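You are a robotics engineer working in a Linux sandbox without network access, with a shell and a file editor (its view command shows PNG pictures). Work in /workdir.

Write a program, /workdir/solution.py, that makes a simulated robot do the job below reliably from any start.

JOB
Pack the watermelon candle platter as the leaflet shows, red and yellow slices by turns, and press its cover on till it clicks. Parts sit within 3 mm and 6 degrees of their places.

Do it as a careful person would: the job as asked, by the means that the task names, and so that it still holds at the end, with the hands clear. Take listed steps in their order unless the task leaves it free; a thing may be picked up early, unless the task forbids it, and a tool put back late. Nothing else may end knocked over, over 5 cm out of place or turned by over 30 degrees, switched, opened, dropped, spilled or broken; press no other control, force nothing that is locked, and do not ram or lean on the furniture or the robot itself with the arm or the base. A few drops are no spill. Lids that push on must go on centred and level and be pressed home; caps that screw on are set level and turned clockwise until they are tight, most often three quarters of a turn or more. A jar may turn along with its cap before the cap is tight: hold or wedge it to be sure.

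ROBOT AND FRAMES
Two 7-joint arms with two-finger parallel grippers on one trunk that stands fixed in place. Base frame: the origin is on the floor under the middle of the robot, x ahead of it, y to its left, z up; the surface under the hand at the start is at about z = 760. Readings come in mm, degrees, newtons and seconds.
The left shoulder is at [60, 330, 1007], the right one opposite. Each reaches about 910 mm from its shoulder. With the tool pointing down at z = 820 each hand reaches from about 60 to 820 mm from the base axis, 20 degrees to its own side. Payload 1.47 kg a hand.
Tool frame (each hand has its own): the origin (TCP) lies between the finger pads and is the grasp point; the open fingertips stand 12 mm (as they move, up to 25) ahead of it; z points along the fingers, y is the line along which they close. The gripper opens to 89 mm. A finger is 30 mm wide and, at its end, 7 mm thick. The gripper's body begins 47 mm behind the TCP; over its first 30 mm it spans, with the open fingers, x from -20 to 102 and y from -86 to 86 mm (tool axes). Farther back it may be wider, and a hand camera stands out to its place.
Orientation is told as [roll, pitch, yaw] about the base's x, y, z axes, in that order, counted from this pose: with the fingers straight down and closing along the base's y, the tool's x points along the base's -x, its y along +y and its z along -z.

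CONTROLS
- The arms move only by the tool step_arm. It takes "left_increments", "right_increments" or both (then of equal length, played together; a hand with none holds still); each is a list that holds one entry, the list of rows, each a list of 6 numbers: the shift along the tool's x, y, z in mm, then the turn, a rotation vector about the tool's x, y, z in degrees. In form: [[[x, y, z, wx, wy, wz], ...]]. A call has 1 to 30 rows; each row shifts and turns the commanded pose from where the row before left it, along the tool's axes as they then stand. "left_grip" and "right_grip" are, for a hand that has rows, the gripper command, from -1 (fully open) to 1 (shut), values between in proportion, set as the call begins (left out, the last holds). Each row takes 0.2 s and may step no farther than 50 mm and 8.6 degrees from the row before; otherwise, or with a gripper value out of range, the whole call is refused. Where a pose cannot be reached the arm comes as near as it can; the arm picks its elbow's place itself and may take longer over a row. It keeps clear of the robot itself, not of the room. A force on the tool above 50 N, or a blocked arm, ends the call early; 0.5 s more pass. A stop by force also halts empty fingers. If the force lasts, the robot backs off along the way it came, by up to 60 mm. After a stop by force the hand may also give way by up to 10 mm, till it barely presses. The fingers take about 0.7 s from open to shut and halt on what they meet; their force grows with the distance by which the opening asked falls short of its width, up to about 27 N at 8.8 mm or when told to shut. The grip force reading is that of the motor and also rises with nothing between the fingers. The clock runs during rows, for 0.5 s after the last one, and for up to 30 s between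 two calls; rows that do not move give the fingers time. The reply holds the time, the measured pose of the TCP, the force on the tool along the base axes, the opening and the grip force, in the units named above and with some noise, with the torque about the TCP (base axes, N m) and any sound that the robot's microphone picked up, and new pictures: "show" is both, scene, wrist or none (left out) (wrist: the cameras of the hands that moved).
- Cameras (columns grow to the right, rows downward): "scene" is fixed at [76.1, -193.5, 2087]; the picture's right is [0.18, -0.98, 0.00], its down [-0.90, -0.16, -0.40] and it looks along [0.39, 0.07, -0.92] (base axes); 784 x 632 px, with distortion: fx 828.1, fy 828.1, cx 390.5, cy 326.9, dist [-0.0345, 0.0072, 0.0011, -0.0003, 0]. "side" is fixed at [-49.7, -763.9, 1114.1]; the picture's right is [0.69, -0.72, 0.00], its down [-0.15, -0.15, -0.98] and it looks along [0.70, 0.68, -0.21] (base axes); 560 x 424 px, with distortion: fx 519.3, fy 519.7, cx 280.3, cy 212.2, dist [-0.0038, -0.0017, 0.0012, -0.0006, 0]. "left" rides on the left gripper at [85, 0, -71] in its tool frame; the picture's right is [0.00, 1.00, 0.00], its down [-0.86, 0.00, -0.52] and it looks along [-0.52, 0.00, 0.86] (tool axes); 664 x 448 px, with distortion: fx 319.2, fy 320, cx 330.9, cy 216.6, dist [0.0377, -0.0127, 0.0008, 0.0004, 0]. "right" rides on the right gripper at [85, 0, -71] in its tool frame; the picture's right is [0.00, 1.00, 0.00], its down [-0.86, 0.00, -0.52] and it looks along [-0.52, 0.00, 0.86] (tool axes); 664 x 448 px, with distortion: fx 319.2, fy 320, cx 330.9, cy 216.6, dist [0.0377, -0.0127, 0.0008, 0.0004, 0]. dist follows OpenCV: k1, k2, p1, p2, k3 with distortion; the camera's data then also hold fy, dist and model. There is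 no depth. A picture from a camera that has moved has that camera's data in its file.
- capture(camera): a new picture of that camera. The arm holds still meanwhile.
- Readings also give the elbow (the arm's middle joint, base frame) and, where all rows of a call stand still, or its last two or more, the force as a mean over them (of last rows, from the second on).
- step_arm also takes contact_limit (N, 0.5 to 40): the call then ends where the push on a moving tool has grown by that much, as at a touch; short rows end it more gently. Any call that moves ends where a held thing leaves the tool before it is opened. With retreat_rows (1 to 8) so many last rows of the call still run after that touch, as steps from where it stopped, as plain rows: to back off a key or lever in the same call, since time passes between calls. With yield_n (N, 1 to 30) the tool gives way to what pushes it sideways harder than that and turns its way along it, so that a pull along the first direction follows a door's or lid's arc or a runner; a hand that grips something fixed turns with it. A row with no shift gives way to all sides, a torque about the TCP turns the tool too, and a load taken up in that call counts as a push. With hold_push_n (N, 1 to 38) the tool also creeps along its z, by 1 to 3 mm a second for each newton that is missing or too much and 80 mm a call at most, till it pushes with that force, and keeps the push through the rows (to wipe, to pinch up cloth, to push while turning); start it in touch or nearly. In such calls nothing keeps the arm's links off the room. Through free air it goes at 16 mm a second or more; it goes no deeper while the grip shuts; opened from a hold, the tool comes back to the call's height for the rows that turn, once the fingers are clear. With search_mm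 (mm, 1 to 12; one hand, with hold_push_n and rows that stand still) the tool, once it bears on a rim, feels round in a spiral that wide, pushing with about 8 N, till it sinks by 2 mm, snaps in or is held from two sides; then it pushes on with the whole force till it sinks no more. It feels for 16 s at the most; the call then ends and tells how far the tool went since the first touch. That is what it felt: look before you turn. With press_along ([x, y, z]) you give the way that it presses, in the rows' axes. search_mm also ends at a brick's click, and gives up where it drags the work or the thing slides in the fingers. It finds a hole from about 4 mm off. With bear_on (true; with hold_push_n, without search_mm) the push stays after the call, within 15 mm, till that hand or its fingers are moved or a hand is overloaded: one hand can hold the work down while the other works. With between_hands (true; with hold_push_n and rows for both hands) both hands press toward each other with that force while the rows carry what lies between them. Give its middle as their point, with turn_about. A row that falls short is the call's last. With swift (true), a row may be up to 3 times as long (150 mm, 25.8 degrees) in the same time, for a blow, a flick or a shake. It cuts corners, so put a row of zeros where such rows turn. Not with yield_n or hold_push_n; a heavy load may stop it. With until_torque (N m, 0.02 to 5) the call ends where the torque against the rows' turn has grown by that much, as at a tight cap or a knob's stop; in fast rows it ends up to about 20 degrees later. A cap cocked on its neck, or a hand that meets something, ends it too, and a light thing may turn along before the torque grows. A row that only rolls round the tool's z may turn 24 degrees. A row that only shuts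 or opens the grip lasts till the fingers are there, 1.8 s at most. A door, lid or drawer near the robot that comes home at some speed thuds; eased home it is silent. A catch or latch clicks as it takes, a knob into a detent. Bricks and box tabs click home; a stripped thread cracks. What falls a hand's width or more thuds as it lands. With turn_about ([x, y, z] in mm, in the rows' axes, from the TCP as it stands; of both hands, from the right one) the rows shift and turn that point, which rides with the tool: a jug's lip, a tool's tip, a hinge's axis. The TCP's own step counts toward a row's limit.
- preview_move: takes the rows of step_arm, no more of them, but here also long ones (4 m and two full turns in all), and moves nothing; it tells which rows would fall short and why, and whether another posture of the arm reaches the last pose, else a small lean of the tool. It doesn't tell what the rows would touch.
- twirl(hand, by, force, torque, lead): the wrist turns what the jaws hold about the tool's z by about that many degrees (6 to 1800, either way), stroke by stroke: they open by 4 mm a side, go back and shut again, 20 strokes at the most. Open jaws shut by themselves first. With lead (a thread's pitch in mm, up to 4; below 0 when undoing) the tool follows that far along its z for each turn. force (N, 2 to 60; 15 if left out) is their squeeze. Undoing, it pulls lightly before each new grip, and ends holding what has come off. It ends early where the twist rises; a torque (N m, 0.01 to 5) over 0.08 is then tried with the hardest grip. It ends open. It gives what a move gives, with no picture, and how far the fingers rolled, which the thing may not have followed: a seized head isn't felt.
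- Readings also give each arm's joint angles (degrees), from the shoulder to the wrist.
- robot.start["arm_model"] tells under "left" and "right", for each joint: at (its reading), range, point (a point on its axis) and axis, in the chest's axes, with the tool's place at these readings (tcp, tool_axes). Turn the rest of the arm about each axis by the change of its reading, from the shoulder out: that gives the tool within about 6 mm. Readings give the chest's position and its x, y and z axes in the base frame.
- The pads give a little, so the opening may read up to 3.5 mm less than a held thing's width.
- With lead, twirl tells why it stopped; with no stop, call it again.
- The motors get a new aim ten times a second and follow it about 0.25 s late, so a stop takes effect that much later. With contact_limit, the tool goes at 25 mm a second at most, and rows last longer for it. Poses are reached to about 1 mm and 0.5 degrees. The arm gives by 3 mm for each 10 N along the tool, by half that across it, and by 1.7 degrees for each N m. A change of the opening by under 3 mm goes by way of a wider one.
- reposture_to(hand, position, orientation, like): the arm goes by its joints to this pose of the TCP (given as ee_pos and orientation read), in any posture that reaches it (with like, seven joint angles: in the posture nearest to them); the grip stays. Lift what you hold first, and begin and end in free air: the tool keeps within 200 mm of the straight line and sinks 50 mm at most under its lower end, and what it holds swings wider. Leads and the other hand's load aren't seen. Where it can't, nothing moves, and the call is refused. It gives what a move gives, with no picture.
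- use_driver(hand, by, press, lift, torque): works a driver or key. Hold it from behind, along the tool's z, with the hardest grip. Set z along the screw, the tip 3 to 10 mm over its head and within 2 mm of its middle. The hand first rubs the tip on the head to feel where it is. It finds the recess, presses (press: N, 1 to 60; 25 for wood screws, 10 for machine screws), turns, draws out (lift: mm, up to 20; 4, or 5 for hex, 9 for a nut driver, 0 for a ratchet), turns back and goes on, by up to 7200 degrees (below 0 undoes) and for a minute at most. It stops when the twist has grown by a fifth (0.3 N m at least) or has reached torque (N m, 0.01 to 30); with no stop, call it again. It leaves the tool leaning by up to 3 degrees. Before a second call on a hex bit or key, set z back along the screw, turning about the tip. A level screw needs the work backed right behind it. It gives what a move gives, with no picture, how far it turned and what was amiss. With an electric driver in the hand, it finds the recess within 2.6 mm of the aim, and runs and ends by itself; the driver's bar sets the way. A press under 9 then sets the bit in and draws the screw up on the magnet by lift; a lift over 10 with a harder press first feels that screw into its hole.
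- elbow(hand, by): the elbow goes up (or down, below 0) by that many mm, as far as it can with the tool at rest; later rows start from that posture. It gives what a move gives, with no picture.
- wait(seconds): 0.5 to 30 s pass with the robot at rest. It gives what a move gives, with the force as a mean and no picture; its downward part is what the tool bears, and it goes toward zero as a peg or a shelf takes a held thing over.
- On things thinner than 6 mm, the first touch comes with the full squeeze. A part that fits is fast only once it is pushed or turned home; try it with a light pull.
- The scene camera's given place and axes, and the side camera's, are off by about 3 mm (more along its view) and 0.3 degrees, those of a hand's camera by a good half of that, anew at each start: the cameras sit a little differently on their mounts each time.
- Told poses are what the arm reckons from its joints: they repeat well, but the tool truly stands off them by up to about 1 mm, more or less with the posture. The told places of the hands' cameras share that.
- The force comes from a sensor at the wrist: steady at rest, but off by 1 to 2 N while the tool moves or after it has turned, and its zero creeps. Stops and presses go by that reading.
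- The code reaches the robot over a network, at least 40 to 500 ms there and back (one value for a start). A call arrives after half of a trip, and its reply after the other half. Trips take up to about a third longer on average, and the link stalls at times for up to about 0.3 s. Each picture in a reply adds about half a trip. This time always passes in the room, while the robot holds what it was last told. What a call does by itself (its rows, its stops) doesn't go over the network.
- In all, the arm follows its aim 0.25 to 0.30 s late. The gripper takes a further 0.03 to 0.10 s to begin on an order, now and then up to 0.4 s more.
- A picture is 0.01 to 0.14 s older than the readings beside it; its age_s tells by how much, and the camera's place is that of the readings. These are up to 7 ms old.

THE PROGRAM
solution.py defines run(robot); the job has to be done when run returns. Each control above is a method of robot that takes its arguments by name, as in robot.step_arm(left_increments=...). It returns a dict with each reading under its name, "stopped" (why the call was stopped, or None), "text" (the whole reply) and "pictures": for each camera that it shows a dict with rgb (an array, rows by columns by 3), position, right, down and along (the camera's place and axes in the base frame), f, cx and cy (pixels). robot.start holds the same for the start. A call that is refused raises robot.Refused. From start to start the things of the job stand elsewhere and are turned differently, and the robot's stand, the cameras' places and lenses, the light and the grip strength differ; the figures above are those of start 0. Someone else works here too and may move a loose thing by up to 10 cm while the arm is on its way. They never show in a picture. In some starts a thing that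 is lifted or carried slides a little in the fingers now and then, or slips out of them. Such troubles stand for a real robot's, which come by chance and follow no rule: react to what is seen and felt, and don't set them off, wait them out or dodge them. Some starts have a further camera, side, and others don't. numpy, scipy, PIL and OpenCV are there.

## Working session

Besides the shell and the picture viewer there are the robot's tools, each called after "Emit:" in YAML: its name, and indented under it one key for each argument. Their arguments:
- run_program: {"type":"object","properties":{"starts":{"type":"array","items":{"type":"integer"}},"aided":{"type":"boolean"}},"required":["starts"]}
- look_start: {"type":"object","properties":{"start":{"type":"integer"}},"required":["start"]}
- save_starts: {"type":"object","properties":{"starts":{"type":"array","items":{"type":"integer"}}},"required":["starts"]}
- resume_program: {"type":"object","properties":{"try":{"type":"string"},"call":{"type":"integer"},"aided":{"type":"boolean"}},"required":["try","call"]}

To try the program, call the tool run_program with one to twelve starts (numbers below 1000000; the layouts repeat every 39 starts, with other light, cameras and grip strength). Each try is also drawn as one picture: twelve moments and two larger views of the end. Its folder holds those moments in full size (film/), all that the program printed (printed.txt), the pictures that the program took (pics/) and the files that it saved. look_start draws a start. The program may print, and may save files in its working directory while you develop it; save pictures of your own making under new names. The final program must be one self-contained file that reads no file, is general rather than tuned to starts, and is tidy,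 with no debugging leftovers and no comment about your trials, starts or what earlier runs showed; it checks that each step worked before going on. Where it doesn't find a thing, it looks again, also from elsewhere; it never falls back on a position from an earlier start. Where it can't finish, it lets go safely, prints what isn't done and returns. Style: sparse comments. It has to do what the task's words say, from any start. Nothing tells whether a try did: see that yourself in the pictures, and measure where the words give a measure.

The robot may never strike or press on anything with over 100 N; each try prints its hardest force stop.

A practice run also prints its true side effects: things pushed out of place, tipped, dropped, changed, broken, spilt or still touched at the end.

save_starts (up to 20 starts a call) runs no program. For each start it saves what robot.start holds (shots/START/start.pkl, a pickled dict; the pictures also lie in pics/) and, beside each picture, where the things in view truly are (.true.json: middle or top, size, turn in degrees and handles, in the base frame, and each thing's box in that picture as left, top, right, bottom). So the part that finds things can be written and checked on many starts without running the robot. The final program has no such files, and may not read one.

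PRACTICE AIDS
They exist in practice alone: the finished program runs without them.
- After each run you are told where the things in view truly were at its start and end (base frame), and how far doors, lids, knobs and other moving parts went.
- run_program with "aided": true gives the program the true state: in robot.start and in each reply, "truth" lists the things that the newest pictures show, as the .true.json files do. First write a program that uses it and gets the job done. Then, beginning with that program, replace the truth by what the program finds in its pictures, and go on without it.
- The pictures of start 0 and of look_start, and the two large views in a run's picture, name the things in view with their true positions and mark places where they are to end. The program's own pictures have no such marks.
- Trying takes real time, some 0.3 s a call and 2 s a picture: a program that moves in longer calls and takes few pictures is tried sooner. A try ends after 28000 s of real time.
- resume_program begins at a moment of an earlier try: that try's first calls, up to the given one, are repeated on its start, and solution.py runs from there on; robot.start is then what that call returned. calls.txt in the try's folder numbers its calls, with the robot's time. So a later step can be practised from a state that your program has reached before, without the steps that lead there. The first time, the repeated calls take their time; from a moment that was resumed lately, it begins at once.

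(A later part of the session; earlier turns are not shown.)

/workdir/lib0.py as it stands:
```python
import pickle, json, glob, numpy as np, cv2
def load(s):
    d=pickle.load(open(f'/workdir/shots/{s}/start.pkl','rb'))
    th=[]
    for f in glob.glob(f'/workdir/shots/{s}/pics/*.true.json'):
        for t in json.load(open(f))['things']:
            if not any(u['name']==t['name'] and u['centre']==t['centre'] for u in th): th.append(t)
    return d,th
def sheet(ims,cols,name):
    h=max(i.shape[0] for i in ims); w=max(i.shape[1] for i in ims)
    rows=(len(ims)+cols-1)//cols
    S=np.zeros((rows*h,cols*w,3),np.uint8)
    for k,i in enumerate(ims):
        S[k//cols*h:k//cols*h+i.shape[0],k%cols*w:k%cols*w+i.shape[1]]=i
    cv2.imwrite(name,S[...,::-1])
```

Emit:
run_program:
  starts: [1576,1636,1648,1681,1746,1761,1832,1850,1895,1914,1974,2063]

```text
start 1576: the program ran to its end; ended at 354 s after 187 calls; force stops 0; side effects: none; picture: runs/020_start1576/film.png
truly, at the start (base frame, mm): round gift platter middle [557.0, 12.0, 772.0], turned -87.0 degrees; round white candle middle [323.0, -231.0, 778.0], turned -99.0 degrees; red slice candle middle [395.0, 313.0, 785.0], turned 46.0 degrees; yellow slice candle middle [398.0, 192.0, 785.0], turned 92.0 degrees; red slice candle middle [587.0, 182.0, 785.0], turned -110.0 degrees; yellow slice candle middle [506.0, 331.0, 785.0], turned 62.0 degrees; red slice candle middle [504.0, 201.0, 785.0], turned -90.0 degrees; yellow slice candle middle [622.0, 296.0, 785.0], turned 117.0 degrees; clear platter cover middle [562.0, -201.0, 813.0], turned -6.0 degrees; slice candle board middle [514.0, 247.0, 764.0], turned -102.0 degrees; platter cover board middle [503.0, -214.0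, 764.0], turned -97.0 degrees
truly, at the end (base frame, mm): round gift platter middle [557.0, 12.0, 772.0], turned -87.0 degrees; round white candle middle [557.0, 12.0, 801.0], turned -12.0 degrees; red slice candle middle [596.0, 37.0, 790.0], turned 33.0 degrees; yellow slice candle middle [599.0, -9.0, 790.0], turned -27.0 degrees; red slice candle middle [515.0, 33.0, 790.0], turned 153.0 degrees; yellow slice candle middle [554.0, 58.0, 790.0], turned 93.0 degrees; red slice candle middle [560.0, -35.0, 790.0], turned -87.0 degrees; yellow slice candle middle [517.0, -13.0, 790.0], turned -147.0 degrees; clear platter cover middle [557.0, 12.0, 819.0], turned 27.0 degrees; sponge middle [425.0, -630.0, 776.0]; candle snuffer middle [457.0, -770.0, 775.0], turned 174.0 degrees; kitchen scale middle [450.0, 830.0, 769.0], turned -90.0 degrees; slice candle board middle [514.0, 247.0, 764.0], turned -102.0 degrees; platter cover board middle [504.0, -214.0, 764.0], turned -97.0 degrees; craft stick middle [670.0, 485.0, 761.0], turned -92.0 degrees
Setback: the yellow slice has shifted too far in the fingers
The platter is packed and its cover has clicked on.

start 1636: the program ran to its end; ended at 387 s after 210 calls; force stops 0; side effects: none; picture: runs/020_start1636/film.png
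truly, at the start (base frame, mm): round gift platter middle [608.0, -87.0, 772.0], turned -82.0 degrees; round white candle middle [438.0, -339.0, 778.0], turned -90.0 degrees; red slice candle middle [481.0, 238.0, 785.0], turned -144.0 degrees; yellow slice candle middle [464.0, 38.0, 782.0], turned -174.0 degrees; red slice candle middle [721.0, 71.0, 785.0], turned -68.0 degrees; yellow slice candle middle [602.0, 191.0, 785.0], turned 92.0 degrees; red slice candle middle [595.0, 97.0, 785.0], turned -82.0 degrees; yellow slice candle middle [720.0, 215.0, 785.0], turned -14.0 degrees; clear platter cover middle [657.0, -313.0, 813.0], turned -93.0 degrees; platter cover board middle [617.0, -311.0, 764.0], turned -93.0 degrees; slice candle board middle [598.0, 144.0, 764.0], turned -94.0 degrees
truly, at the end (base frame, mm): round gift platter middle [608.0, -87.0, 772.0], turned -82.0 degrees; round white candle middle [608.0, -87.0, 801.0], turned -29.0 degrees; red slice candle middle [565.0, -69.0, 790.0], turned 158.0 degrees; yellow slice candle middle [652.0, -104.0, 790.0], turned -21.0 degrees; red slice candle middle [615.0, -133.0, 790.0], turned -82.0 degrees; yellow slice candle middle [601.0, -41.0, 790.0], turned 98.0 degrees; red slice candle middle [645.0, -58.0, 790.0], turned 39.0 degrees; yellow slice candle middle [571.0, -115.0, 790.0], turned -142.0 degrees; clear platter cover middle [608.0, -87.0, 819.0], turned -56.0 degrees; kitchen scale tare button middle [464.0, 675.0, 779.0], slid to -0.0 (shut 0.0, open 2.0); sponge middle [525.0, -730.0, 776.0]; kitchen scale middle [550.0, 730.0, 769.0], turned -90.0 degrees
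truly, parts that move: kitchen scale tare button slides from 0 (shut) to 2 (open) mm: -0 at the start, -0 to -0 on the way, -0 at the end
Setback: the yellow slice has shifted too far in the fingers
The platter is packed and its cover has clicked on.

start 1648: the program ran to its end; ended at 452 s after 252 calls; force stops 1, the hardest at 50 N; side effects: none; picture: runs/020_start1648/film.png
truly, at the start (base frame, mm): round gift platter middle [530.0, -140.0, 772.0], turned -70.0 degrees; round white candle middle [367.0, -402.0, 796.0], turned 151.0 degrees; red slice candle middle [400.0, 214.0, 782.0], turned 83.0 degrees; yellow slice candle middle [321.0, 18.0, 779.0], turned -43.0 degrees; red slice candle middle [597.0, 51.0, 785.0], turned -78.0 degrees; yellow slice candle middle [486.0, 147.0, 785.0], turned 93.0 degrees; red slice candle middle [481.0, 53.0, 785.0], turned -81.0 degrees; yellow slice candle middle [571.0, 142.0, 785.0], turned 85.0 degrees; clear platter cover middle [535.0, -378.0, 813.0], turned -86.0 degrees; slice candle board middle [484.0, 100.0, 764.0], turned -93.0 degrees; platter cover board middle [495.0, -381.0, 764.0], turned -86.0 degrees
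truly, at the end (base frame, mm): round gift platter middle [529.0, -139.0, 772.0], turned -70.0 degrees; round white candle middle [529.0, -139.0, 801.0], turned -159.0 degrees; red slice candle middle [514.0, -95.0, 790.0], turned 110.0 degrees; yellow slice candle middle [545.0, -183.0, 790.0], turned -70.0 degrees; red slice candle middle [498.0, -174.0, 790.0], turned -131.0 degrees; yellow slice candle middle [483.0, -130.0, 790.0], turned 169.0 degrees; red slice candle middle [575.0, -146.0, 790.0], turned -10.0 degrees; yellow slice candle middle [560.0, -104.0, 790.0], turned 49.0 degrees; clear platter cover middle [529.0, -139.0, 819.0], turned -67.0 degrees; kitchen scale middle [450.0, 680.0, 769.0], turned -90.0 degrees; platter cover board middle [495.0, -381.0, 764.0], turned -86.0 degrees; sponge middle [425.0, -780.0, 776.0]; wax pellet tub middle [645.0, 690.0, 815.0], turned -70.0 degrees
Setback: the yellow slice has shifted too far in the fingers
Setback: the yellow slice slipped out of the fingers
Setback: the yellow slice slipped out of the fingers
Setback: the right hand cannot get where it was sent
Setback: the right hand cannot get where it was sent
Setback: the right hand cannot get where it was sent
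Setback: the yellow slice slipped out of the fingers
Setback: the right hand was stopped on its way
The platter is packed and its cover has clicked on.

start 1681: the program ran to its end; ended at 303 s after 140 calls; force stops 0; side effects: none; picture: runs/020_start1681/film.png
truly, at the start (base frame, mm): round gift platter middle [691.0, -82.0, 772.0], turned -85.0 degrees; round white candle middle [530.0, -324.0, 796.0], turned 173.0 degrees; red slice candle middle [540.0, 268.0, 783.0], turned 2.0 degrees; yellow slice candle middle [562.0, 160.0, 785.0], turned -36.0 degrees; red slice candle middle [770.0, 105.0, 785.0], turned 11.0 degrees; yellow slice candle middle [621.0, 301.0, 780.0], turned -166.0 degrees; red slice candle middle [667.0, 152.0, 785.0], turned 108.0 degrees; yellow slice candle middle [756.0, 270.0, 785.0], turned -156.0 degrees; clear platter cover middle [658.0, -309.0, 813.0], turned -86.0 degrees; platter cover board middle [618.0, -311.0, 764.0], turned -86.0 degrees; slice candle board middle [684.0, 178.0, 764.0], turned -82.0 degrees
truly, at the end (base frame, mm): round gift platter middle [691.0, -83.0, 772.0], turned -85.0 degrees; round white candle middle [690.0, -82.0, 801.0], turned 177.0 degrees; red slice candle middle [695.0, -129.0, 790.0], turned -85.0 degrees; yellow slice candle middle [733.0, -102.0, 790.0], turned -25.0 degrees; red slice candle middle [729.0, -56.0, 790.0], turned 34.0 degrees; yellow slice candle middle [687.0, -36.0, 790.0], turned 95.0 degrees; red slice candle middle [648.0, -63.0, 790.0], turned 155.0 degrees; yellow slice candle middle [652.0, -109.0, 790.0], turned -145.0 degrees; clear platter cover middle [691.0, -83.0, 819.0], turned -82.0 degrees; sponge middle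 [575.0, -730.0, 776.0]; kitchen scale middle [600.0, 730.0, 769.0], turned -90.0 degrees
The platter is packed and its cover has clicked on.

start 1746: the program ran to its end; ended at 362 s after 176 calls; force stops 0; side effects: none; picture: runs/020_start1746/film.png
truly, at the start (base frame, mm): round gift platter middle [702.0, -72.0, 772.0], turned -93.0 degrees; round white candle middle [528.0, -380.0, 796.0], turned -45.0 degrees; red slice candle middle [516.0, 227.0, 785.0], turned 64.0 degrees; yellow slice candle middle [566.0, -62.0, 776.0], turned -173.0 degrees; red slice candle middle [730.0, 104.0, 783.0], turned 172.0 degrees; yellow slice candle middle [650.0, 274.0, 785.0], turned -45.0 degrees; red slice candle middle [627.0, 113.0, 785.0], turned 95.0 degrees; yellow slice candle middle [753.0, 274.0, 785.0], turned -154.0 degrees; clear platter cover middle [658.0, -315.0, 813.0], turned 87.0 degrees; slice candle board middle [628.0, 211.0, 764.0], turned -88.0 degrees
truly, at the end (base frame, mm): round gift platter middle [702.0, -72.0, 772.0], turned -93.0 degrees; round white candle middle [701.0, -72.0, 801.0], turned -19.0 degrees; red slice candle middle [662.0, -47.0, 790.0], turned 147.0 degrees; yellow slice candle middle [740.0, -98.0, 790.0], turned -33.0 degrees; red slice candle middle [700.0, -119.0, 790.0], turned -93.0 degrees; yellow slice candle middle [704.0, -25.0, 790.0], turned 87.0 degrees; red slice candle middle [743.0, -51.0, 790.0], turned 27.0 degrees; yellow slice candle middle [660.0, -93.0, 790.0], turned -153.0 degrees; clear platter cover middle [702.0, -72.0, 819.0], turned 113.0 degrees; sponge middle [575.0, -730.0, 776.0]; kitchen scale middle [600.0, 730.0, 769.0], turned -90.0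 degrees; platter cover board middle [616.0, -337.0, 764.0], turned -86.0 degrees
Setback: the red slice slipped out of the fingers
Setback: the red slice slipped out of the fingers
The platter is packed and its cover has clicked on.

start 1761: the program ran to its end; ended at 287 s after 147 calls; force stops 0; side effects: none; picture: runs/020_start1761/film.png
truly, at the start (base frame, mm): round gift platter middle [697.0, -131.0, 772.0], turned -84.0 degrees; round white candle middle [540.0, -354.0, 796.0], turned -62.0 degrees; red slice candle middle [524.0, 226.0, 783.0], turned 72.0 degrees; yellow slice candle middle [466.0, 64.0, 778.0], turned -63.0 degrees; red slice candle middle [750.0, 25.0, 783.0], turned 133.0 degrees; yellow slice candle middle [645.0, 173.0, 785.0], turned -31.0 degrees; red slice candle middle [623.0, 78.0, 785.0], turned -74.0 degrees; yellow slice candle middle [752.0, 165.0, 784.0], turned -64.0 degrees; clear platter cover middle [683.0, -372.0, 813.0], turned 85.0 degrees; platter cover board middle [622.0, -365.0, 764.0], turned -98.0 degrees; slice candle board middle [620.0, 125.0, 764.0], turned -86.0 degrees
truly, at the end (base frame, mm): round gift platter middle [697.0, -131.0, 772.0], turned -84.0 degrees; round white candle middle [697.0, -130.0, 801.0], turned -56.0 degrees; red slice candle middle [735.0, -103.0, 790.0], turned 36.0 degrees; yellow slice candle middle [692.0, -84.0, 790.0], turned 96.0 degrees; red slice candle middle [654.0, -112.0, 790.0], turned 156.0 degrees; yellow slice candle middle [740.0, -150.0, 790.0], turned -24.0 degrees; red slice candle middle [703.0, -177.0, 790.0], turned -83.0 degrees; yellow slice candle middle [660.0, -158.0, 790.0], turned -143.0 degrees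; clear platter cover middle [697.0, -131.0, 819.0], turned 91.0 degrees; kitchen scale tare button middle [514.0, 625.0, 779.0], slid to -0.0 (shut 0.0, open 2.0); kitchen scale middle [600.0, 680.0, 769.0], turned -90.0 degrees; platter cover board middle [622.0, -365.0, 764.0], turned -98.0 degrees; sponge middle [575.0, -780.0, 776.0]
truly, parts that move: kitchen scale tare button slides from 0 (shut) to 2 (open) mm: -0 at the start, -0 to -0 on the way, -0 at the end
The platter is packed and its cover has clicked on.

start 1832: the program ran to its end; ended at 295 s after 159 calls; force stops 0; side effects: none; picture: runs/020_start1832/film.png
truly, at the start (base frame, mm): round gift platter middle [682.0, 64.0, 772.0], turned -89.0 degrees; round white candle middle [510.0, -178.0, 796.0], turned 110.0 degrees; red slice candle middle [511.0, 347.0, 782.0], turned 169.0 degrees; yellow slice candle middle [511.0, 256.0, 783.0], turned -58.0 degrees; red slice candle middle [750.0, 271.0, 785.0], turned 24.0 degrees; yellow slice candle middle [662.0, 440.0, 780.0], turned -131.0 degrees; red slice candle middle [650.0, 267.0, 785.0], turned -79.0 degrees; yellow slice candle middle [753.0, 387.0, 785.0], turned -167.0 degrees; clear platter cover middle [684.0, -153.0, 813.0], turned -51.0 degrees; slice candle board middle [651.0, 314.0, 764.0], turned -91.0 degrees; platter cover board middle [619.0, -175.0, 764.0], turned -90.0 degrees
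truly, at the end (base frame, mm): round gift platter middle [683.0, 64.0, 772.0], turned -89.0 degrees; round white candle middle [682.0, 64.0, 801.0], turned 142.0 degrees; red slice candle middle [684.0, 18.0, 790.0], turned -89.0 degrees; yellow slice candle middle [723.0, 42.0, 790.0], turned -29.0 degrees; red slice candle middle [723.0, 88.0, 790.0], turned 31.0 degrees; yellow slice candle middle [643.0, 40.0, 790.0], turned -148.0 degrees; red slice candle middle [642.0, 87.0, 790.0], turned 151.0 degrees; yellow slice candle middle [683.0, 110.0, 790.0], turned 91.0 degrees; clear platter cover middle [683.0, 64.0, 819.0], turned -80.0 degrees; sponge middle [575.0, -580.0, 776.0]; kitchen scale tare button middle [514.0, 825.0, 779.0], slid to -0.0 (shut 0.0, open 2.0)
truly, parts that move: kitchen scale tare button slides from 0 (shut) to 2 (open) mm: -0 at the start, -0 to -0 on the way, -0 at the end
The platter is packed and its cover has clicked on.

start 1850: the program ran to its end; ended at 326 s after 160 calls; force stops 0; side effects: none; picture: runs/020_start1850/film.png
truly, at the start (base frame, mm): round gift platter middle [649.0, -31.0, 772.0], turned -92.0 degrees; round white candle middle [478.0, -206.0, 796.0], turned -72.0 degrees; red slice candle middle [553.0, 337.0, 782.0], turned 120.0 degrees; yellow slice candle middle [470.0, 178.0, 785.0], turned -18.0 degrees; red slice candle middle [723.0, 169.0, 785.0], turned -128.0 degrees; yellow slice candle middle [617.0, 241.0, 785.0], turned 79.0 degrees; red slice candle middle [595.0, 173.0, 785.0], turned -78.0 degrees; yellow slice candle middle [692.0, 335.0, 782.0], turned -62.0 degrees; clear platter cover middle [635.0, -248.0, 813.0], turned -43.0 degrees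; kitchen scale tare button middle [464.0, 725.0, 779.0], slid to -0.0 (shut 0.0, open 2.0); kitchen scale middle [550.0, 780.0, 769.0], turned -90.0 degrees; platter cover board middle [583.0, -282.0, 764.0], turned -96.0 degrees
truly, at the end (base frame, mm): round gift platter middle [649.0, -32.0, 772.0], turned -92.0 degrees; round white candle middle [649.0, -32.0, 801.0], turned -73.0 degrees; red slice candle middle [652.0, 15.0, 790.0], turned 88.0 degrees; yellow slice candle middle [648.0, -77.0, 790.0], turned -92.0 degrees; red slice candle middle [609.0, -54.0, 790.0], turned -152.0 degrees; yellow slice candle middle [611.0, -6.0, 790.0], turned 147.0 degrees; red slice candle middle [689.0, -56.0, 790.0], turned -32.0 degrees; yellow slice candle middle [691.0, -11.0, 790.0], turned 28.0 degrees; clear platter cover middle [649.0, -32.0, 819.0], turned -15.0 degrees; kitchen scale tare button middle [464.0, 725.0, 779.0], slid to -0.0 (shut 0.0, open 2.0); sponge middle [525.0, -680.0, 776.0]; kitchen scale middle [550.0, 780.0, 769.0], turned -90.0 degrees; platter cover board middle [583.0, -282.0, 764.0], turned -96.0 degrees
truly, parts that move: kitchen scale tare button slides from 0 (shut) to 2 (open) mm: -0 at the start, -0 to -0 on the way, -0 at the end
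The platter is packed and its cover has clicked on.

start 1895: the program ran to its end; ended at 324 s after 143 calls; force stops 0; side effects: none; picture: runs/020_start1895/film.png
truly, at the start (base frame, mm): round gift platter middle [638.0, -89.0, 772.0], turned 173.0 degrees; round white candle middle [471.0, -375.0, 796.0], turned -105.0 degrees; red slice candle middle [472.0, 241.0, 785.0], turned -89.0 degrees; yellow slice candle middle [506.0, 73.0, 785.0], turned 152.0 degrees; red slice candle middle [707.0, 86.0, 784.0], turned -117.0 degrees; yellow slice candle middle [588.0, 218.0, 785.0], turned 107.0 degrees; red slice candle middle [606.0, 126.0, 785.0], turned -67.0 degrees; yellow slice candle middle [712.0, 251.0, 785.0], turned 82.0 degrees; clear platter cover middle [628.0, -328.0, 813.0], turned -100.0 degrees; platter cover board middle [572.0, -330.0, 764.0], turned -91.0 degrees; slice candle board middle [597.0, 172.0, 764.0], turned -79.0 degrees
truly, at the end (base frame, mm): round gift platter middle [638.0, -89.0, 772.0], turned 173.0 degrees; round white candle middle [638.0, -89.0, 801.0], turned -83.0 degrees; red slice candle middle [592.0, -83.0, 790.0], turned 174.0 degrees; yellow slice candle middle [685.0, -94.0, 790.0], turned -7.0 degrees; red slice candle middle [657.0, -131.0, 790.0], turned -66.0 degrees; yellow slice candle middle [611.0, -125.0, 790.0], turned -127.0 degrees; red slice candle middle [667.0, -51.0, 790.0], turned 53.0 degrees; yellow slice candle middle [621.0, -46.0, 790.0], turned 113.0 degrees; clear platter cover middle [638.0, -89.0, 819.0], turned -77.0 degrees; kitchen scale tare button middle [464.0, 675.0, 779.0], slid to -0.0 (shut 0.0, open 2.0); sponge middle [525.0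, -730.0, 776.0]; kitchen scale middle [550.0, 730.0, 769.0], turned -90.0 degrees; platter cover board middle [572.0, -330.0, 764.0], turned -91.0 degrees
truly, parts that move: kitchen scale tare button slides from 0 (shut) to 2 (open) mm: -0 at the start, -0 to -0 on the way, -0 at the end
The platter is packed and its cover has clicked on.

start 1914: the program ran to its end; ended at 299 s after 160 calls; force stops 0; side effects: none; picture: runs/020_start1914/film.png
truly, at the start (base frame, mm): round gift platter middle [658.0, 30.0, 772.0], turned -61.0 degrees; round white candle middle [457.0, -219.0, 796.0], turned 31.0 degrees; red slice candle middle [497.0, 368.0, 785.0], turned -125.0 degrees; yellow slice candle middle [469.0, 205.0, 785.0], turned 0.0 degrees; red slice candle middle [672.0, 227.0, 785.0], turned -98.0 degrees; yellow slice candle middle [586.0, 321.0, 785.0], turned 96.0 degrees; red slice candle middle [587.0, 227.0, 785.0], turned -78.0 degrees; yellow slice candle middle [714.0, 365.0, 785.0], turned -110.0 degrees; clear platter cover middle [646.0, -221.0, 813.0], turned -56.0 degrees; platter cover board middle [578.0, -236.0, 764.0], turned -89.0 degrees; slice candle board middle [586.0, 274.0, 764.0], turned -90.0 degrees
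truly, at the end (base frame, mm): round gift platter middle [658.0, 30.0, 772.0], turned -61.0 degrees; round white candle middle [658.0, 31.0, 801.0], turned 64.0 degrees; red slice candle middle [636.0, 71.0, 790.0], turned 119.0 degrees; yellow slice candle middle [681.0, -11.0, 790.0], turned -61.0 degrees; red slice candle middle [635.0, -11.0, 790.0], turned -120.0 degrees; yellow slice candle middle [683.0, 70.0, 790.0], turned 59.0 degrees; red slice candle middle [705.0, 29.0, 790.0], turned -1.0 degrees; yellow slice candle middle [613.0, 30.0, 790.0], turned 179.0 degrees; clear platter cover middle [658.0, 30.0, 819.0], turned -27.0 degrees; kitchen scale tare button middle [464.0, 775.0, 779.0], slid to -0.0 (shut 0.0, open 2.0)
truly, parts that move: kitchen scale tare button slides from 0 (shut) to 2 (open) mm: -0 at the start, -0 to -0 on the way, -0 at the end
Setback: the red slice slipped out of the fingers
The platter is packed and its cover has clicked on.

start 1974: the program ran to its end; ended at 271 s after 147 calls; force stops 0; side effects: none; picture: runs/020_start1974/film.png
truly, at the start (base frame, mm): round gift platter middle [655.0, 63.0, 772.0], turned -90.0 degrees; round white candle middle [492.0, -171.0, 796.0], turned -18.0 degrees; red slice candle middle [480.0, 346.0, 785.0], turned 163.0 degrees; yellow slice candle middle [482.0, 148.0, 776.0], turned -130.0 degrees; red slice candle middle [702.0, 284.0, 785.0], turned 160.0 degrees; yellow slice candle middle [555.0, 350.0, 785.0], turned 179.0 degrees; red slice candle middle [594.0, 197.0, 776.0], turned -113.0 degrees; yellow slice candle middle [694.0, 405.0, 785.0], turned -120.0 degrees; clear platter cover middle [641.0, -152.0, 813.0], turned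 156.0 degrees; platter cover board middle [587.0, -183.0, 764.0], turned -91.0 degrees; slice candle board middle [579.0, 347.0, 764.0], turned -89.0 degrees
truly, at the end (base frame, mm): round gift platter middle [655.0, 63.0, 772.0], turned -90.0 degrees; round white candle middle [655.0, 63.0, 801.0], turned 11.0 degrees; red slice candle middle [615.0, 86.0, 790.0], turned 151.0 degrees; yellow slice candle middle [616.0, 39.0, 790.0], turned -150.0 degrees; red slice candle middle [696.0, 86.0, 790.0], turned 30.0 degrees; yellow slice candle middle [656.0, 109.0, 790.0], turned 90.0 degrees; red slice candle middle [656.0, 16.0, 790.0], turned -89.0 degrees; yellow slice candle middle [696.0, 39.0, 790.0], turned -30.0 degrees; clear platter cover middle [655.0, 63.0, 819.0], turned 156.0 degrees; sponge middle [525.0, -580.0, 776.0]; candle snuffer middle [557.0, -720.0, 775.0], turned 174.0 degrees; slice candle board middle [579.0, 347.0, 764.0], turned -89.0 degrees; kitchen scale tare button middle [464.0, 825.0, 779.0], slid to -0.0 (shut 0.0, open 2.0)
truly, parts that move: kitchen scale tare button slides from 0 (shut) to 2 (open) mm: -0 at the start, -0 to -0 on the way, -0 at the end
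The platter is packed and its cover has clicked on.

start 2063: the program ran to its end; ended at 257 s after 140 calls; force stops 0; side effects: none; picture: runs/020_start2063/film.png
truly, at the start (base frame, mm): round gift platter middle [557.0, -47.0, 772.0], turned -78.0 degrees; round white candle middle [353.0, -178.0, 787.0], turned -12.0 degrees; red slice candle middle [391.0, 223.0, 785.0], turned -21.0 degrees; yellow slice candle middle [360.0, -33.0, 776.0], turned -115.0 degrees; red slice candle middle [570.0, 148.0, 785.0], turned 169.0 degrees; yellow slice candle middle [502.0, 237.0, 785.0], turned 92.0 degrees; red slice candle middle [491.0, 174.0, 785.0], turned 78.0 degrees; yellow slice candle middle [586.0, 231.0, 785.0], turned 84.0 degrees; clear platter cover middle [549.0, -293.0, 813.0], turned 149.0 degrees; craft stick middle [670.0, 385.0, 761.0], turned -92.0 degrees; craft stick middle [683.0, 374.0, 761.0], turned -92.0 degrees; craft stick middle [697.0, 391.0, 761.0], turned -90.0 degrees; slice candle board middle [498.0, 191.0, 764.0], turned -94.0 degrees; craft stick middle [712.0, 369.0, 761.0], turned -88.0 degrees; craft stick middle [737.0, 397.0, 761.0], turned -81.0 degrees; platter cover board middle [495.0, -340.0, 764.0], turned -90.0 degrees
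truly, at the end (base frame, mm): round gift platter middle [557.0, -47.0, 772.0], turned -78.0 degrees; round white candle middle [556.0, -48.0, 801.0], turned -2.0 degrees; red slice candle middle [522.0, -79.0, 790.0], turned -138.0 degrees; yellow slice candle middle [567.0, -93.0, 790.0], turned -79.0 degrees; red slice candle middle [601.0, -62.0, 790.0], turned -19.0 degrees; yellow slice candle middle [513.0, -32.0, 790.0], turned 161.0 degrees; red slice candle middle [548.0, -1.0, 790.0], turned 102.0 degrees; yellow slice candle middle [592.0, -16.0, 790.0], turned 41.0 degrees; clear platter cover middle [557.0, -47.0, 819.0], turned -169.0 degrees; sponge middle [425.0, -730.0, 776.0]; kitchen scale middle [450.0, 730.0, 769.0], turned -90.0 degrees; platter cover board middle [495.0, -340.0, 764.0], turned -90.0 degrees
The platter is packed and its cover has clicked on.
```

```bash
cd /workdir && ./sm 20; grep -n "SETBACK\|PLAN" runs/020_start1648/log.txt | cut -c1-140
```

```text
== 020_start1576 END calls 187 looks 55 cpu 42 real 540
 S rL0>1 t rL0>3 t rL0>5 {L14 [3.9, -0.0, 0.7] [-0.0, -0.5, 0.0] 0.96} yL0>0 {L18 [-4.5, -0.1, 2.2] [-0.0, -0.3, -0.3] 0.99} [#62 L18 the yellow slice has shifted too far in the fingers] t S yL0>2 t yL0>0 yR0>4 {L33 [0.1, -0.2, 0.7] [0.1, -2.9, -0.1] 0.91} t wR90>N(t92) t wR90>N(t91) wR53>N(t89) t wR0>w cR0>c {L52 [-0.2, -0.1, 2.9] [-0.1, 0.2, 0.0] 0.90} <snap> t
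== 020_start1636 END calls 210 looks 56 cpu 43 real 582
 S rL0>3 rL0>3 rL15>5 rR0>1 t yR0>0(t11) yL0>2 yL0>4 pv#93 pv#95 pv#97 pv#106 pv#108 REF#110 pv#111 {L29 [4.7, 0.1, 1.1] [0.2, -0.5, 0.1] 0.99} [#115 L29 the yellow slice has shifted too far in the fingers] t S yR0>4 t wR90>N(t89) wR90>N(t89) t wL53>N(t89) {L44 [-0.2, -0.0, 1.9] [0.0, 3.3, 0.1] 0.86} t wR0>w cR0>c <snap> t
== 020_start1648 END calls 252 looks 65 cpu 52 real 688
 S rL0>2(t18) rR0>0 t rR0>4 t yR0>5(t13) {L18 [3.2, 0.1, 1.7] [0.3, 0.2, 0.2] 0.99} [#64 L18 the yellow slice has shifted too far in the fingers] t S yR0>5 [#82 L22 the yellow slice slipped out of the fingers] S yL0>1 yR0>3 [#115 L30 the yellow slice slipped out of the fingers] S yR0>3 t yR30>N(t62) [#139 L36 the right hand cannot get where it was sent] S yR42>N(t62) [#147 L37 the right hand cannot get where it was sent] S yR30>N(t62) [#156 L38 the right hand cannot get where it was sent] S yR0>N(t62) [#173 L42 the yellow slice slipped out of the fingers] S yR165>N(t115) yR42>N(t63) t [#184 L44 the right hand was stopped on its way] S yR15>N(t63) t yR0>5 {L52 [0.1, -0.0, 10.4] [0.4, 4.1, 0.1] 0.98} wR0>w {L57 [-0.0, 0.5, 5.4] [0.1, 0.1, 0.0] 0.98} {L58 [0.9, 0.1, -1.6] [0.5, -1.1, 0.0] 0.69} t cR0>c <snap> t
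== 020_start1681 END calls 140 looks 41 cpu 23 real 420
 S rL30>5(t19) rL0>3 rL30>1 yL30>2(t10) yL30>4 yR30>0 wR0>w cR0>c <snap>
== 020_start1746 END calls 176 looks 48 cpu 35 real 519
 S rL0>2 rL30>4(t14) t rL30>0 [#46 L12 the red slice slipped out of the fingers] S rL30>0(t12) rL30>0(t16) [#63 L16 the red slice slipped out of the fingers] S rL42>0 REF#81 yL30>3 yL30>1 {L30 [-4.7, -0.2, 0.6] [-0.1, 0.1, -0.5] 1.00} t yR30>5 wR0>w cR0>c <snap>
== 020_start1761 END calls 147 looks 41 cpu 21 real 409
 S rR0>5 rR15>3(t18) rL30>1(t19) pv#47 pv#49 yL30>4(t14) {L18 [1.0, 0.2, 2.9] [0.1, 0.0, -0.5] 1.00} yR0>2(t14) yR30>0 wR0>w t cR0>c <snap>
== 020_start1832 END calls 159 looks 46 cpu 23 real 452
 S rL0>3(t12) rL0>3 rL0>1 rL15>5(t18) yL0>2 yL0>4(t12) yL30>N(t20) t yR30>0 wL0>w cR25>c <snap>
== 020_start1850 END calls 160 looks 46 cpu 31 real 508
 S rL0>1(t9) rL0>3(t10) rL0>3 rR15>5 yR0>4 yL0>2 yL0>N(t14) t yL30>0 wR0>w cR0>c <snap>
== 020_start1895 END calls 143 looks 41 cpu 27 real 436
 S rL0>3 rR0>1 rR15>5(t17) yR0>0 yL0>2 yR30>4 t wR0>w cR0>c <snap>
== 020_start1914 END calls 160 looks 44 cpu 31 real 469
 S rL0>2 rL0>4 rR30>0 [#48 L12 the red slice slipped out of the fingers] S rL15>0(t14) yL0>1 yL0>3 yR0>5 wL0>w cR0>c <snap>
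== 020_start1974 END calls 147 looks 44 cpu 29 real 400
 S rL0>3 S rL0>3 rL0>5 rL0>1 yL0>4 yL0>2 yL0>0 wL0>w cR25>c <snap>
== 020_start2063 END calls 140 looks 42 cpu 28 real 380
 S rL0>4 t rL0>2 rL0>0 {L9 [-3.0, -0.1, 1.0] [-0.1, 1.2, -0.4] 1.00} rL0>2 t yL0>1 yL0>3 t yR0>5 wR0>w t cR0>c <snap> t
7:PLAN red [394.6 207.7 783.4] y83.7 t18.9 s0.78 left lean 0 open 57.8 slot 2 cost 1.7
37:PLAN red [480.9  51.5 785.5] y-81.1 t0.0 s0.98 right lean 0 open 57.8 slot 0 cost 1.1
72:PLAN red [591.4  46.1 782.7] y-76.9 t1.8 s0.80 right lean 0 open 57.8 slot 4 cost 1.2
106:PLAN yel [318.8  18.6 777.9] y-43.4 t13.1 s0.97 right lean 0 open 57.8 slot 5 cost 1.6
125:SETBACK the yellow slice has shifted too far in the fingers
142:PLAN yel [404.1 -53.8 776.2] y-60.1 t0.0 s0.82 right lean 0 open 57.8 slot 5 cost 0.9
157:SETBACK the yellow slice slipped out of the fingers
167:PLAN yel [570.3 142.3 784.6] y85.4 t0.0 s0.99 left lean 0 open 57.8 slot 1 cost 1.1
201:PLAN yel [486.3 146.  786. ] y93.5 t0.0 s1.00 right lean 0 open 57.8 slot 3 cost 1.1
217:SETBACK the yellow slice slipped out of the fingers
227:PLAN yel [479.8  13.5 781.3] y133.6 t0.5 s0.90 right lean 0 open 57.8 slot 3 cost 1.0
261:PLAN yel [ 545.3 -195.4  802.2] y-66.1 t62.4 s0.77 right lean 30 open 57.8 slot None cost 30.3
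263:SETBACK the right hand cannot get where it was sent
273:PLAN yel [ 545.3 -195.4  802.2] y-66.1 t62.4 s0.76 right lean 42 open 57.8 slot None cost 30.3
275:SETBACK the right hand cannot get where it was sent
285:PLAN yel [ 545.3 -195.4  802.2] y-66.1 t62.4 s0.76 right lean 30 open 57.8 slot None cost 30.4
288:SETBACK the right hand cannot get where it was sent
298:PLAN yel [ 545.3 -195.4  802.2] y-66.1 t62.4 s0.76 right lean 0 open 57.8 slot None cost 30.5
319:SETBACK the yellow slice slipped out of the fingers
329:PLAN yel [ 540.4 -198.   797.6] y-73.0 t115.2 s0.78 right lean 165 open 57.8 slot None cost 51.8
334:PLAN yel [ 545.5 -193.1  801.4] y-69.6 t63.9 s0.86 right lean 42 open 57.8 slot None cost 30.5
337:SETBACK the right hand was stopped on its way
344:PLAN yel [ 545.5 -193.1  801.4] y-69.6 t63.9 s0.77 right lean 15 open 57.8 slot None cost 38.1
372:PLAN yel [ 375.3 -236.1  776.8] y-152.8 t0.0 s0.98 right lean 0 open 57.8 slot 5 cost 1.0
406:PLAN whi [ 362.3 -409.9  791.4] y0.0 t0.2 s0.95 right lean 0 open 50.0 slot white candle cost 0.9
440:PLAN cov [ 523.3 -399.3  848.8] y-0.0 t0.0 s1.00 right lean 0 open 41.7 slot cover cost 0.9
```

```bash
cd /workdir && export OMP_NUM_THREADS=1 OPENBLAS_NUM_THREADS=1; ./lg 20_1648 136 192 250 '^   (loose|truth|packed)'; python3 rp.py 20_1648 39,40,41,42,44,47
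```

```text
  #136 step r n4 [484.4, -131.2, 841.8] [0.0, 0.1, -100.6] F [0.4, 0.4, -0.3] w 51.8 q [ -5.  43. -51.] t 241.4 
  #137 step r n4 [485.1, -131.2, 879.3] [0.0, 0.0, -100.6] F [0.2, 0.2, -0.2] w 89.0 q [ -3.  49. -52.] t 242.8 
LOOK 36 (#137) 0.5s pla [ 530.3 -140.2  760.1] y-10.6 t0.0 s0.87
PLAN yel [ 545.3 -195.4  802.2] y-66.1 t62.4 s0.77 right lean 30 open 57.8 slot None cost 30.3
  #139 step r n21 [567.2, -259.3, 867.6] [-50.3, 5.3, -164.6] F [-2.1, 4.2, 25.7] w 86.7 q [ 46.  77. -51.] t 249.0 
SETBACK the right hand cannot get where it was sent
FREE_HANDS
  #140 step r n1 [567.2, -259.3, 867.5] [-50.2, 5.4, -164.6] F [-1.8, 4.2, 25.4] w 86.7 q [ 46.  77. -51.] t 249.8 
  #141 step r n4 [564.6, -268.6, 881.3] [-52.7, 4.6, -164.6] F [0.4, 0.1, -0.2] w 89.0 q [ 46.  81. -51.] t 251.2 
  #142 step r n4 [569.1, -288.6, 907.9] [-52.8, 4.6, -164.6] F [0.5, 0.3, -0.2] w 89.0 q [ 44.  85. -49.] t 252.6 
SURVEY
  #144 step r n11 [309.7, -521.0, 1025.7] [-0.3, -0.1, -168.0] F [0.1, 0.2, 0.0] w 89.0 q [ -4.  76. -46.] t 255.5 
LOOK 37 (#145) 0.3s pla [ 530.3 -140.2  760.1] y-10.6 t0.0 s0.72
PLAN yel [ 545.3 -195.4  802.2] y-66.1 t62.4 s0.76 right lean 42 open 57.8 slot None cost 30.3
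  #147 step r n14 [561.0, -261.9, 869.8] [-51.6, 11.4, -175.1] F [-4.4, 4.3, 29.9] w 86.4 q [ 58.  68. -58.] t 260.2 
SETBACK the right hand cannot get where it was sent
FREE_HANDS
  #148 step r n1 [561.0, -261.9, 869.8] [-51.6, 11.4, -175.0] F [-4.3, 4.3, 29.5] w 86.4 q [ 58.  68. -58.] t 261.0 
  #149 step r n4 [556.7, -271.9, 881.4] [-54.0, 10.5, -175.3] F [0.4, -0.3, 0.1] w 89.0 q [ 58.  73. -58.] t 262.5 
  #150 step r n4 [555.6, -292.5, 907.6] [-54.0, 10.5, -175.3] F [0.5, 0.0, -0.2] w 89.0 q [ 55.  77. -56.] t 263.9 
SURVEY
  #152 step r n10 [310.6, -521.6, 1025.1] [-0.5, 0.0, -161.2] F [0.7, 0.3, 0.4] w 89.0 q [ -4.  76. -52.] t 266.6 
LOOK 38 (#153) 0.3s pla [ 530.3 -140.2  760.1] y-10.6 t0.0 s0.73
PLAN yel [ 545.3 -195.4  802.2] y-66.1 t62.4 s0.76 right lean 30 open 57.8 slot None cost 30.4
  #155 step r n30 [554.3, -270.7, 933.3] [50.5, -9.2, 19.7] F [0.7, 0.1, -0.6] w 89.0 q [ 42.  83. 128.] t 274.7 
  #156 step r n5 [566.4, -261.0, 866.4] [49.3, -5.3, 15.3] F [-5.4, 1.9, 25.4] w 86.7 q [ 42.  74. 130.] t 276.3 
SETBACK the right hand cannot get where it was sent
FREE_HANDS
  #157 step r n1 [566.4, -261.1, 866.3] [49.3, -5.3, 15.1] F [-5.4, 2.1, 25.5] w 87.0 q [ 43.  74. 131.] t 277.1 
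  #158 step r n4 [564.6, -269.9, 881.0] [52.8, -4.8, 15.4] F [0.7, -0.1, -0.7] w 89.0 q [ 43.  79. 130.] t 278.5 
  #159 step r n4 [568.9, -288.9, 907.8] [52.9, -4.8, 15.4] F [0.8, -0.1, -0.5] w 89.0 q [ 42.  84. 132.] t 279.9 
SURVEY
  #161 step r n13 [309.9, -520.9, 1026.9] [0.2, 0.1, 52.8] F [0.4, 0.0, -0.3] w 89.0 q [-1. 76. 91.] t 283.2 
LOOK 39 (#162) 0.2s pla [ 530.3 -140.2  760.1] y-10.6 t0.0 s0.73
PLAN yel [ 545.3 -195.4  802.2] y-66.1 t62.4 s0.76 right lean 0 open 57.8 slot None cost 30.5
  #164 step r n30 [599.8, -243.9, 891.7] [-54.0, -10.0, -138.3] F [0.5, 0.0, -0.6] w 89.0 q [ 19. 117. -32.] t 291.4 
  #165 step r n3 [600.9, -243.8, 853.9] [-53.9, -10.0, -138.3] F [0.8, 0.3, -0.3] w 89.0 q [ 18. 113. -34.] t 292.6 
LOOK 40 (#165) 0.6s pla [ 530.6 -140.6  759.9] y-10.8 t0.0 s0.77
  #166 step r n7 [580.8, -225.6, 834.6] [-54.0, -9.5, -138.2] F [0.5, 0.1, -0.3] w 57.9 q [ 19. 104. -37.] t 295.2 
LOOK 41 (#166) 0.5s pla [ 530.6 -140.7  760. ] y-10.8 t0.0 s0.81
  #167 step r n5 [566.4, -212.2, 820.9] [-54.0, -9.5, -138.2] F [0.1, 0.0, 0.2] w 57.9 q [ 19.  99. -38.] t 297.3 
  #168 step r n2 [563.5, -210.4, 818.2] [-54.0, -9.5, -138.2] F [-0.2, 0.2, -0.2] w 57.9 q [ 19.  98. -38.] t 298.3 
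  #169 step r n1 [564.4, -211.5, 818.0] [-53.8, -9.6, -138.3] F [1.2, -2.1, 0.0] w 44.8 q [ 19.  98. -38.] t 299.3 
  #170 step r n4 [563.7, -210.2, 840.8] [-54.0, -9.5, -138.2] F [0.0, 0.2, -0.7] w 44.8 q [ 20. 100. -37.] t 300.7 
  #171 step r n2 [563.7, -210.3, 840.6] [-54.0, -9.5, -138.2] F [0.0, 0.1, -0.8] w 44.8 q [ 20. 100. -37.] t 301.6 
LOAD yellow slice shift [ 0.8 -1.9  1.7] turn [1.3 0.4 0. ] s0.79
LOOK 42 (#171) 0.3s pla [ 529.8 -138.9  760.1] y-10.6 t0.2 s0.81
SET_DOWN
  #173 step r n17 [524.1, -218.7, 880.6] [-34.5, -14.5, -149.3] F [0.1, 0.6, 1.7] w 33.9 q [ 17.  84. -27.] t 305.7 ['stopped in row 8 (right hand): the held thing left the tool; the commanded pose is now the measured one']
SETBACK the yellow slice slipped out of the fingers
FREE_HANDS
  #174 step r n1 [523.5, -219.7, 877.8] [-34.6, -14.8, -149.3] F [-0.4, 0.3, 0.0] w 40.0 q [ 17.  84. -27.] t 306.6 
  #175 step r n4 [527.2, -223.0, 906.5] [-34.6, -14.8, -149.3] F [-0.2, 0.2, -0.2] w 40.0 q [ 17.  88. -26.] t 308.0 
  #176 step r n4 [539.1, -232.7, 938.0] [-34.6, -14.8, -149.3] F [-0.4, 0.1, 0.1] w 89.0 q [ 16.  94. -25.] t 309.4 
SURVEY
  #178 step r n12 [310.2, -520.7, 1026.9] [-0.3, -0.2, 168.2] F [-0.6, 0.4, 0.4] w 89.0 q [ -2.  76. -23.] t 312.5 
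LOOK 43 (#179) 2.3s pla [ 529.8 -138.9  760.1] y-10.6 t0.2 s0.70
PLAN yel [ 540.4 -198.   797.6] y-73.0 t115.2 s0.78 right lean 165 open 57.8 slot None cost 51.8
  #181 step r n16 [570.7, -251.4, 854.5] [-46.6, -4.6, -154.8] F [-0.3, 0.2, 0.1] w 89.0 q [ 30.  84. -40.] t 319.7 
LOOK 44 (#181) 0.6s pla [ 529.7 -139.3  760. ] y-10.7 t0.0 s0.72
PLAN yel [ 545.5 -193.1  801.4] y-69.6 t63.9 s0.86 right lean 42 open 57.8 slot None cost 30.5
  #183 step r n30 [554.2, -264.0, 930.0] [54.3, -14.4, 5.9] F [0.3, -0.2, -0.4] w 89.0 q [ 58.  76. 122.] t 328.0 
  #184 step r n5 [554.0, -265.3, 875.1] [55.2, -9.9, 1.3] F [-0.1, -0.7, 1.5] w 89.0 q [ 62.  71. 122.] t 329.4 ['stops so far: 1, the hardest at 50 N', 'stopped in row 4 (right hand): the force on the tool passed its limit at 50 N (the readings are 
SETBACK the right hand was stopped on its way
FREE_HANDS
SURVEY
  #186 step r n16 [311.5, -522.0, 1026.2] [0.3, -0.3, 52.9] F [-0.3, -0.3, -0.2] w 89.0 q [-7. 76. 97.] t 333.3 ['stops so far: 1, the hardest at 50 N']
LOOK 45 (#187) 0.2s pla [ 529.7 -139.3  760. ] y-10.7 t0.0 s0.73
PLAN yel [ 545.5 -193.1  801.4] y-69.6 t63.9 s0.77 right lean 15 open 57.8 slot None cost 38.1
  #189 step r n30 [573.9, -246.5, 859.9] [-46.1, -2.7, -154.5] F [-0.1, 0.0, 0.0] w 89.0 q [ 39.  87. -46.] t 341.1 ['stops so far: 1, the hardest at 50 N']
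LOOK 46 (#189) 0.4s pla [ 529.7 -139.4  760.1] y-10.8 t0.0 s0.79
  #190 step r n7 [562.6, -225.5, 837.9] [-46.0, -2.2, -154.5] F [0.0, -0.1, 0.0] w 57.9 q [ 40.  82. -48.] t 343.6 ['stops so far: 1, the hardest at 50 N']
LOOK 47 (#190) 0.6s pla [ 529.8 -139.6  760.1] y-10.8 t0.1 s0.79
  #191 step r n6 [555.1, -210.4, 821.2] [-46.0, -2.2, -155.0] F [0.2, -0.1, 0.3] w 57.9 q [ 42.  78. -48.] t 346.1 ['stops so far: 1, the hardest at 50 N']
  #192 step r n2 [553.4, -207.7, 818.3] [-46.0, -2.2, -155.0] F [-0.1, 0.0, 0.0] w 57.9 q [ 42.  78. -48.] t 347.1 ['stops so far: 1, the hardest at 50 N']
```

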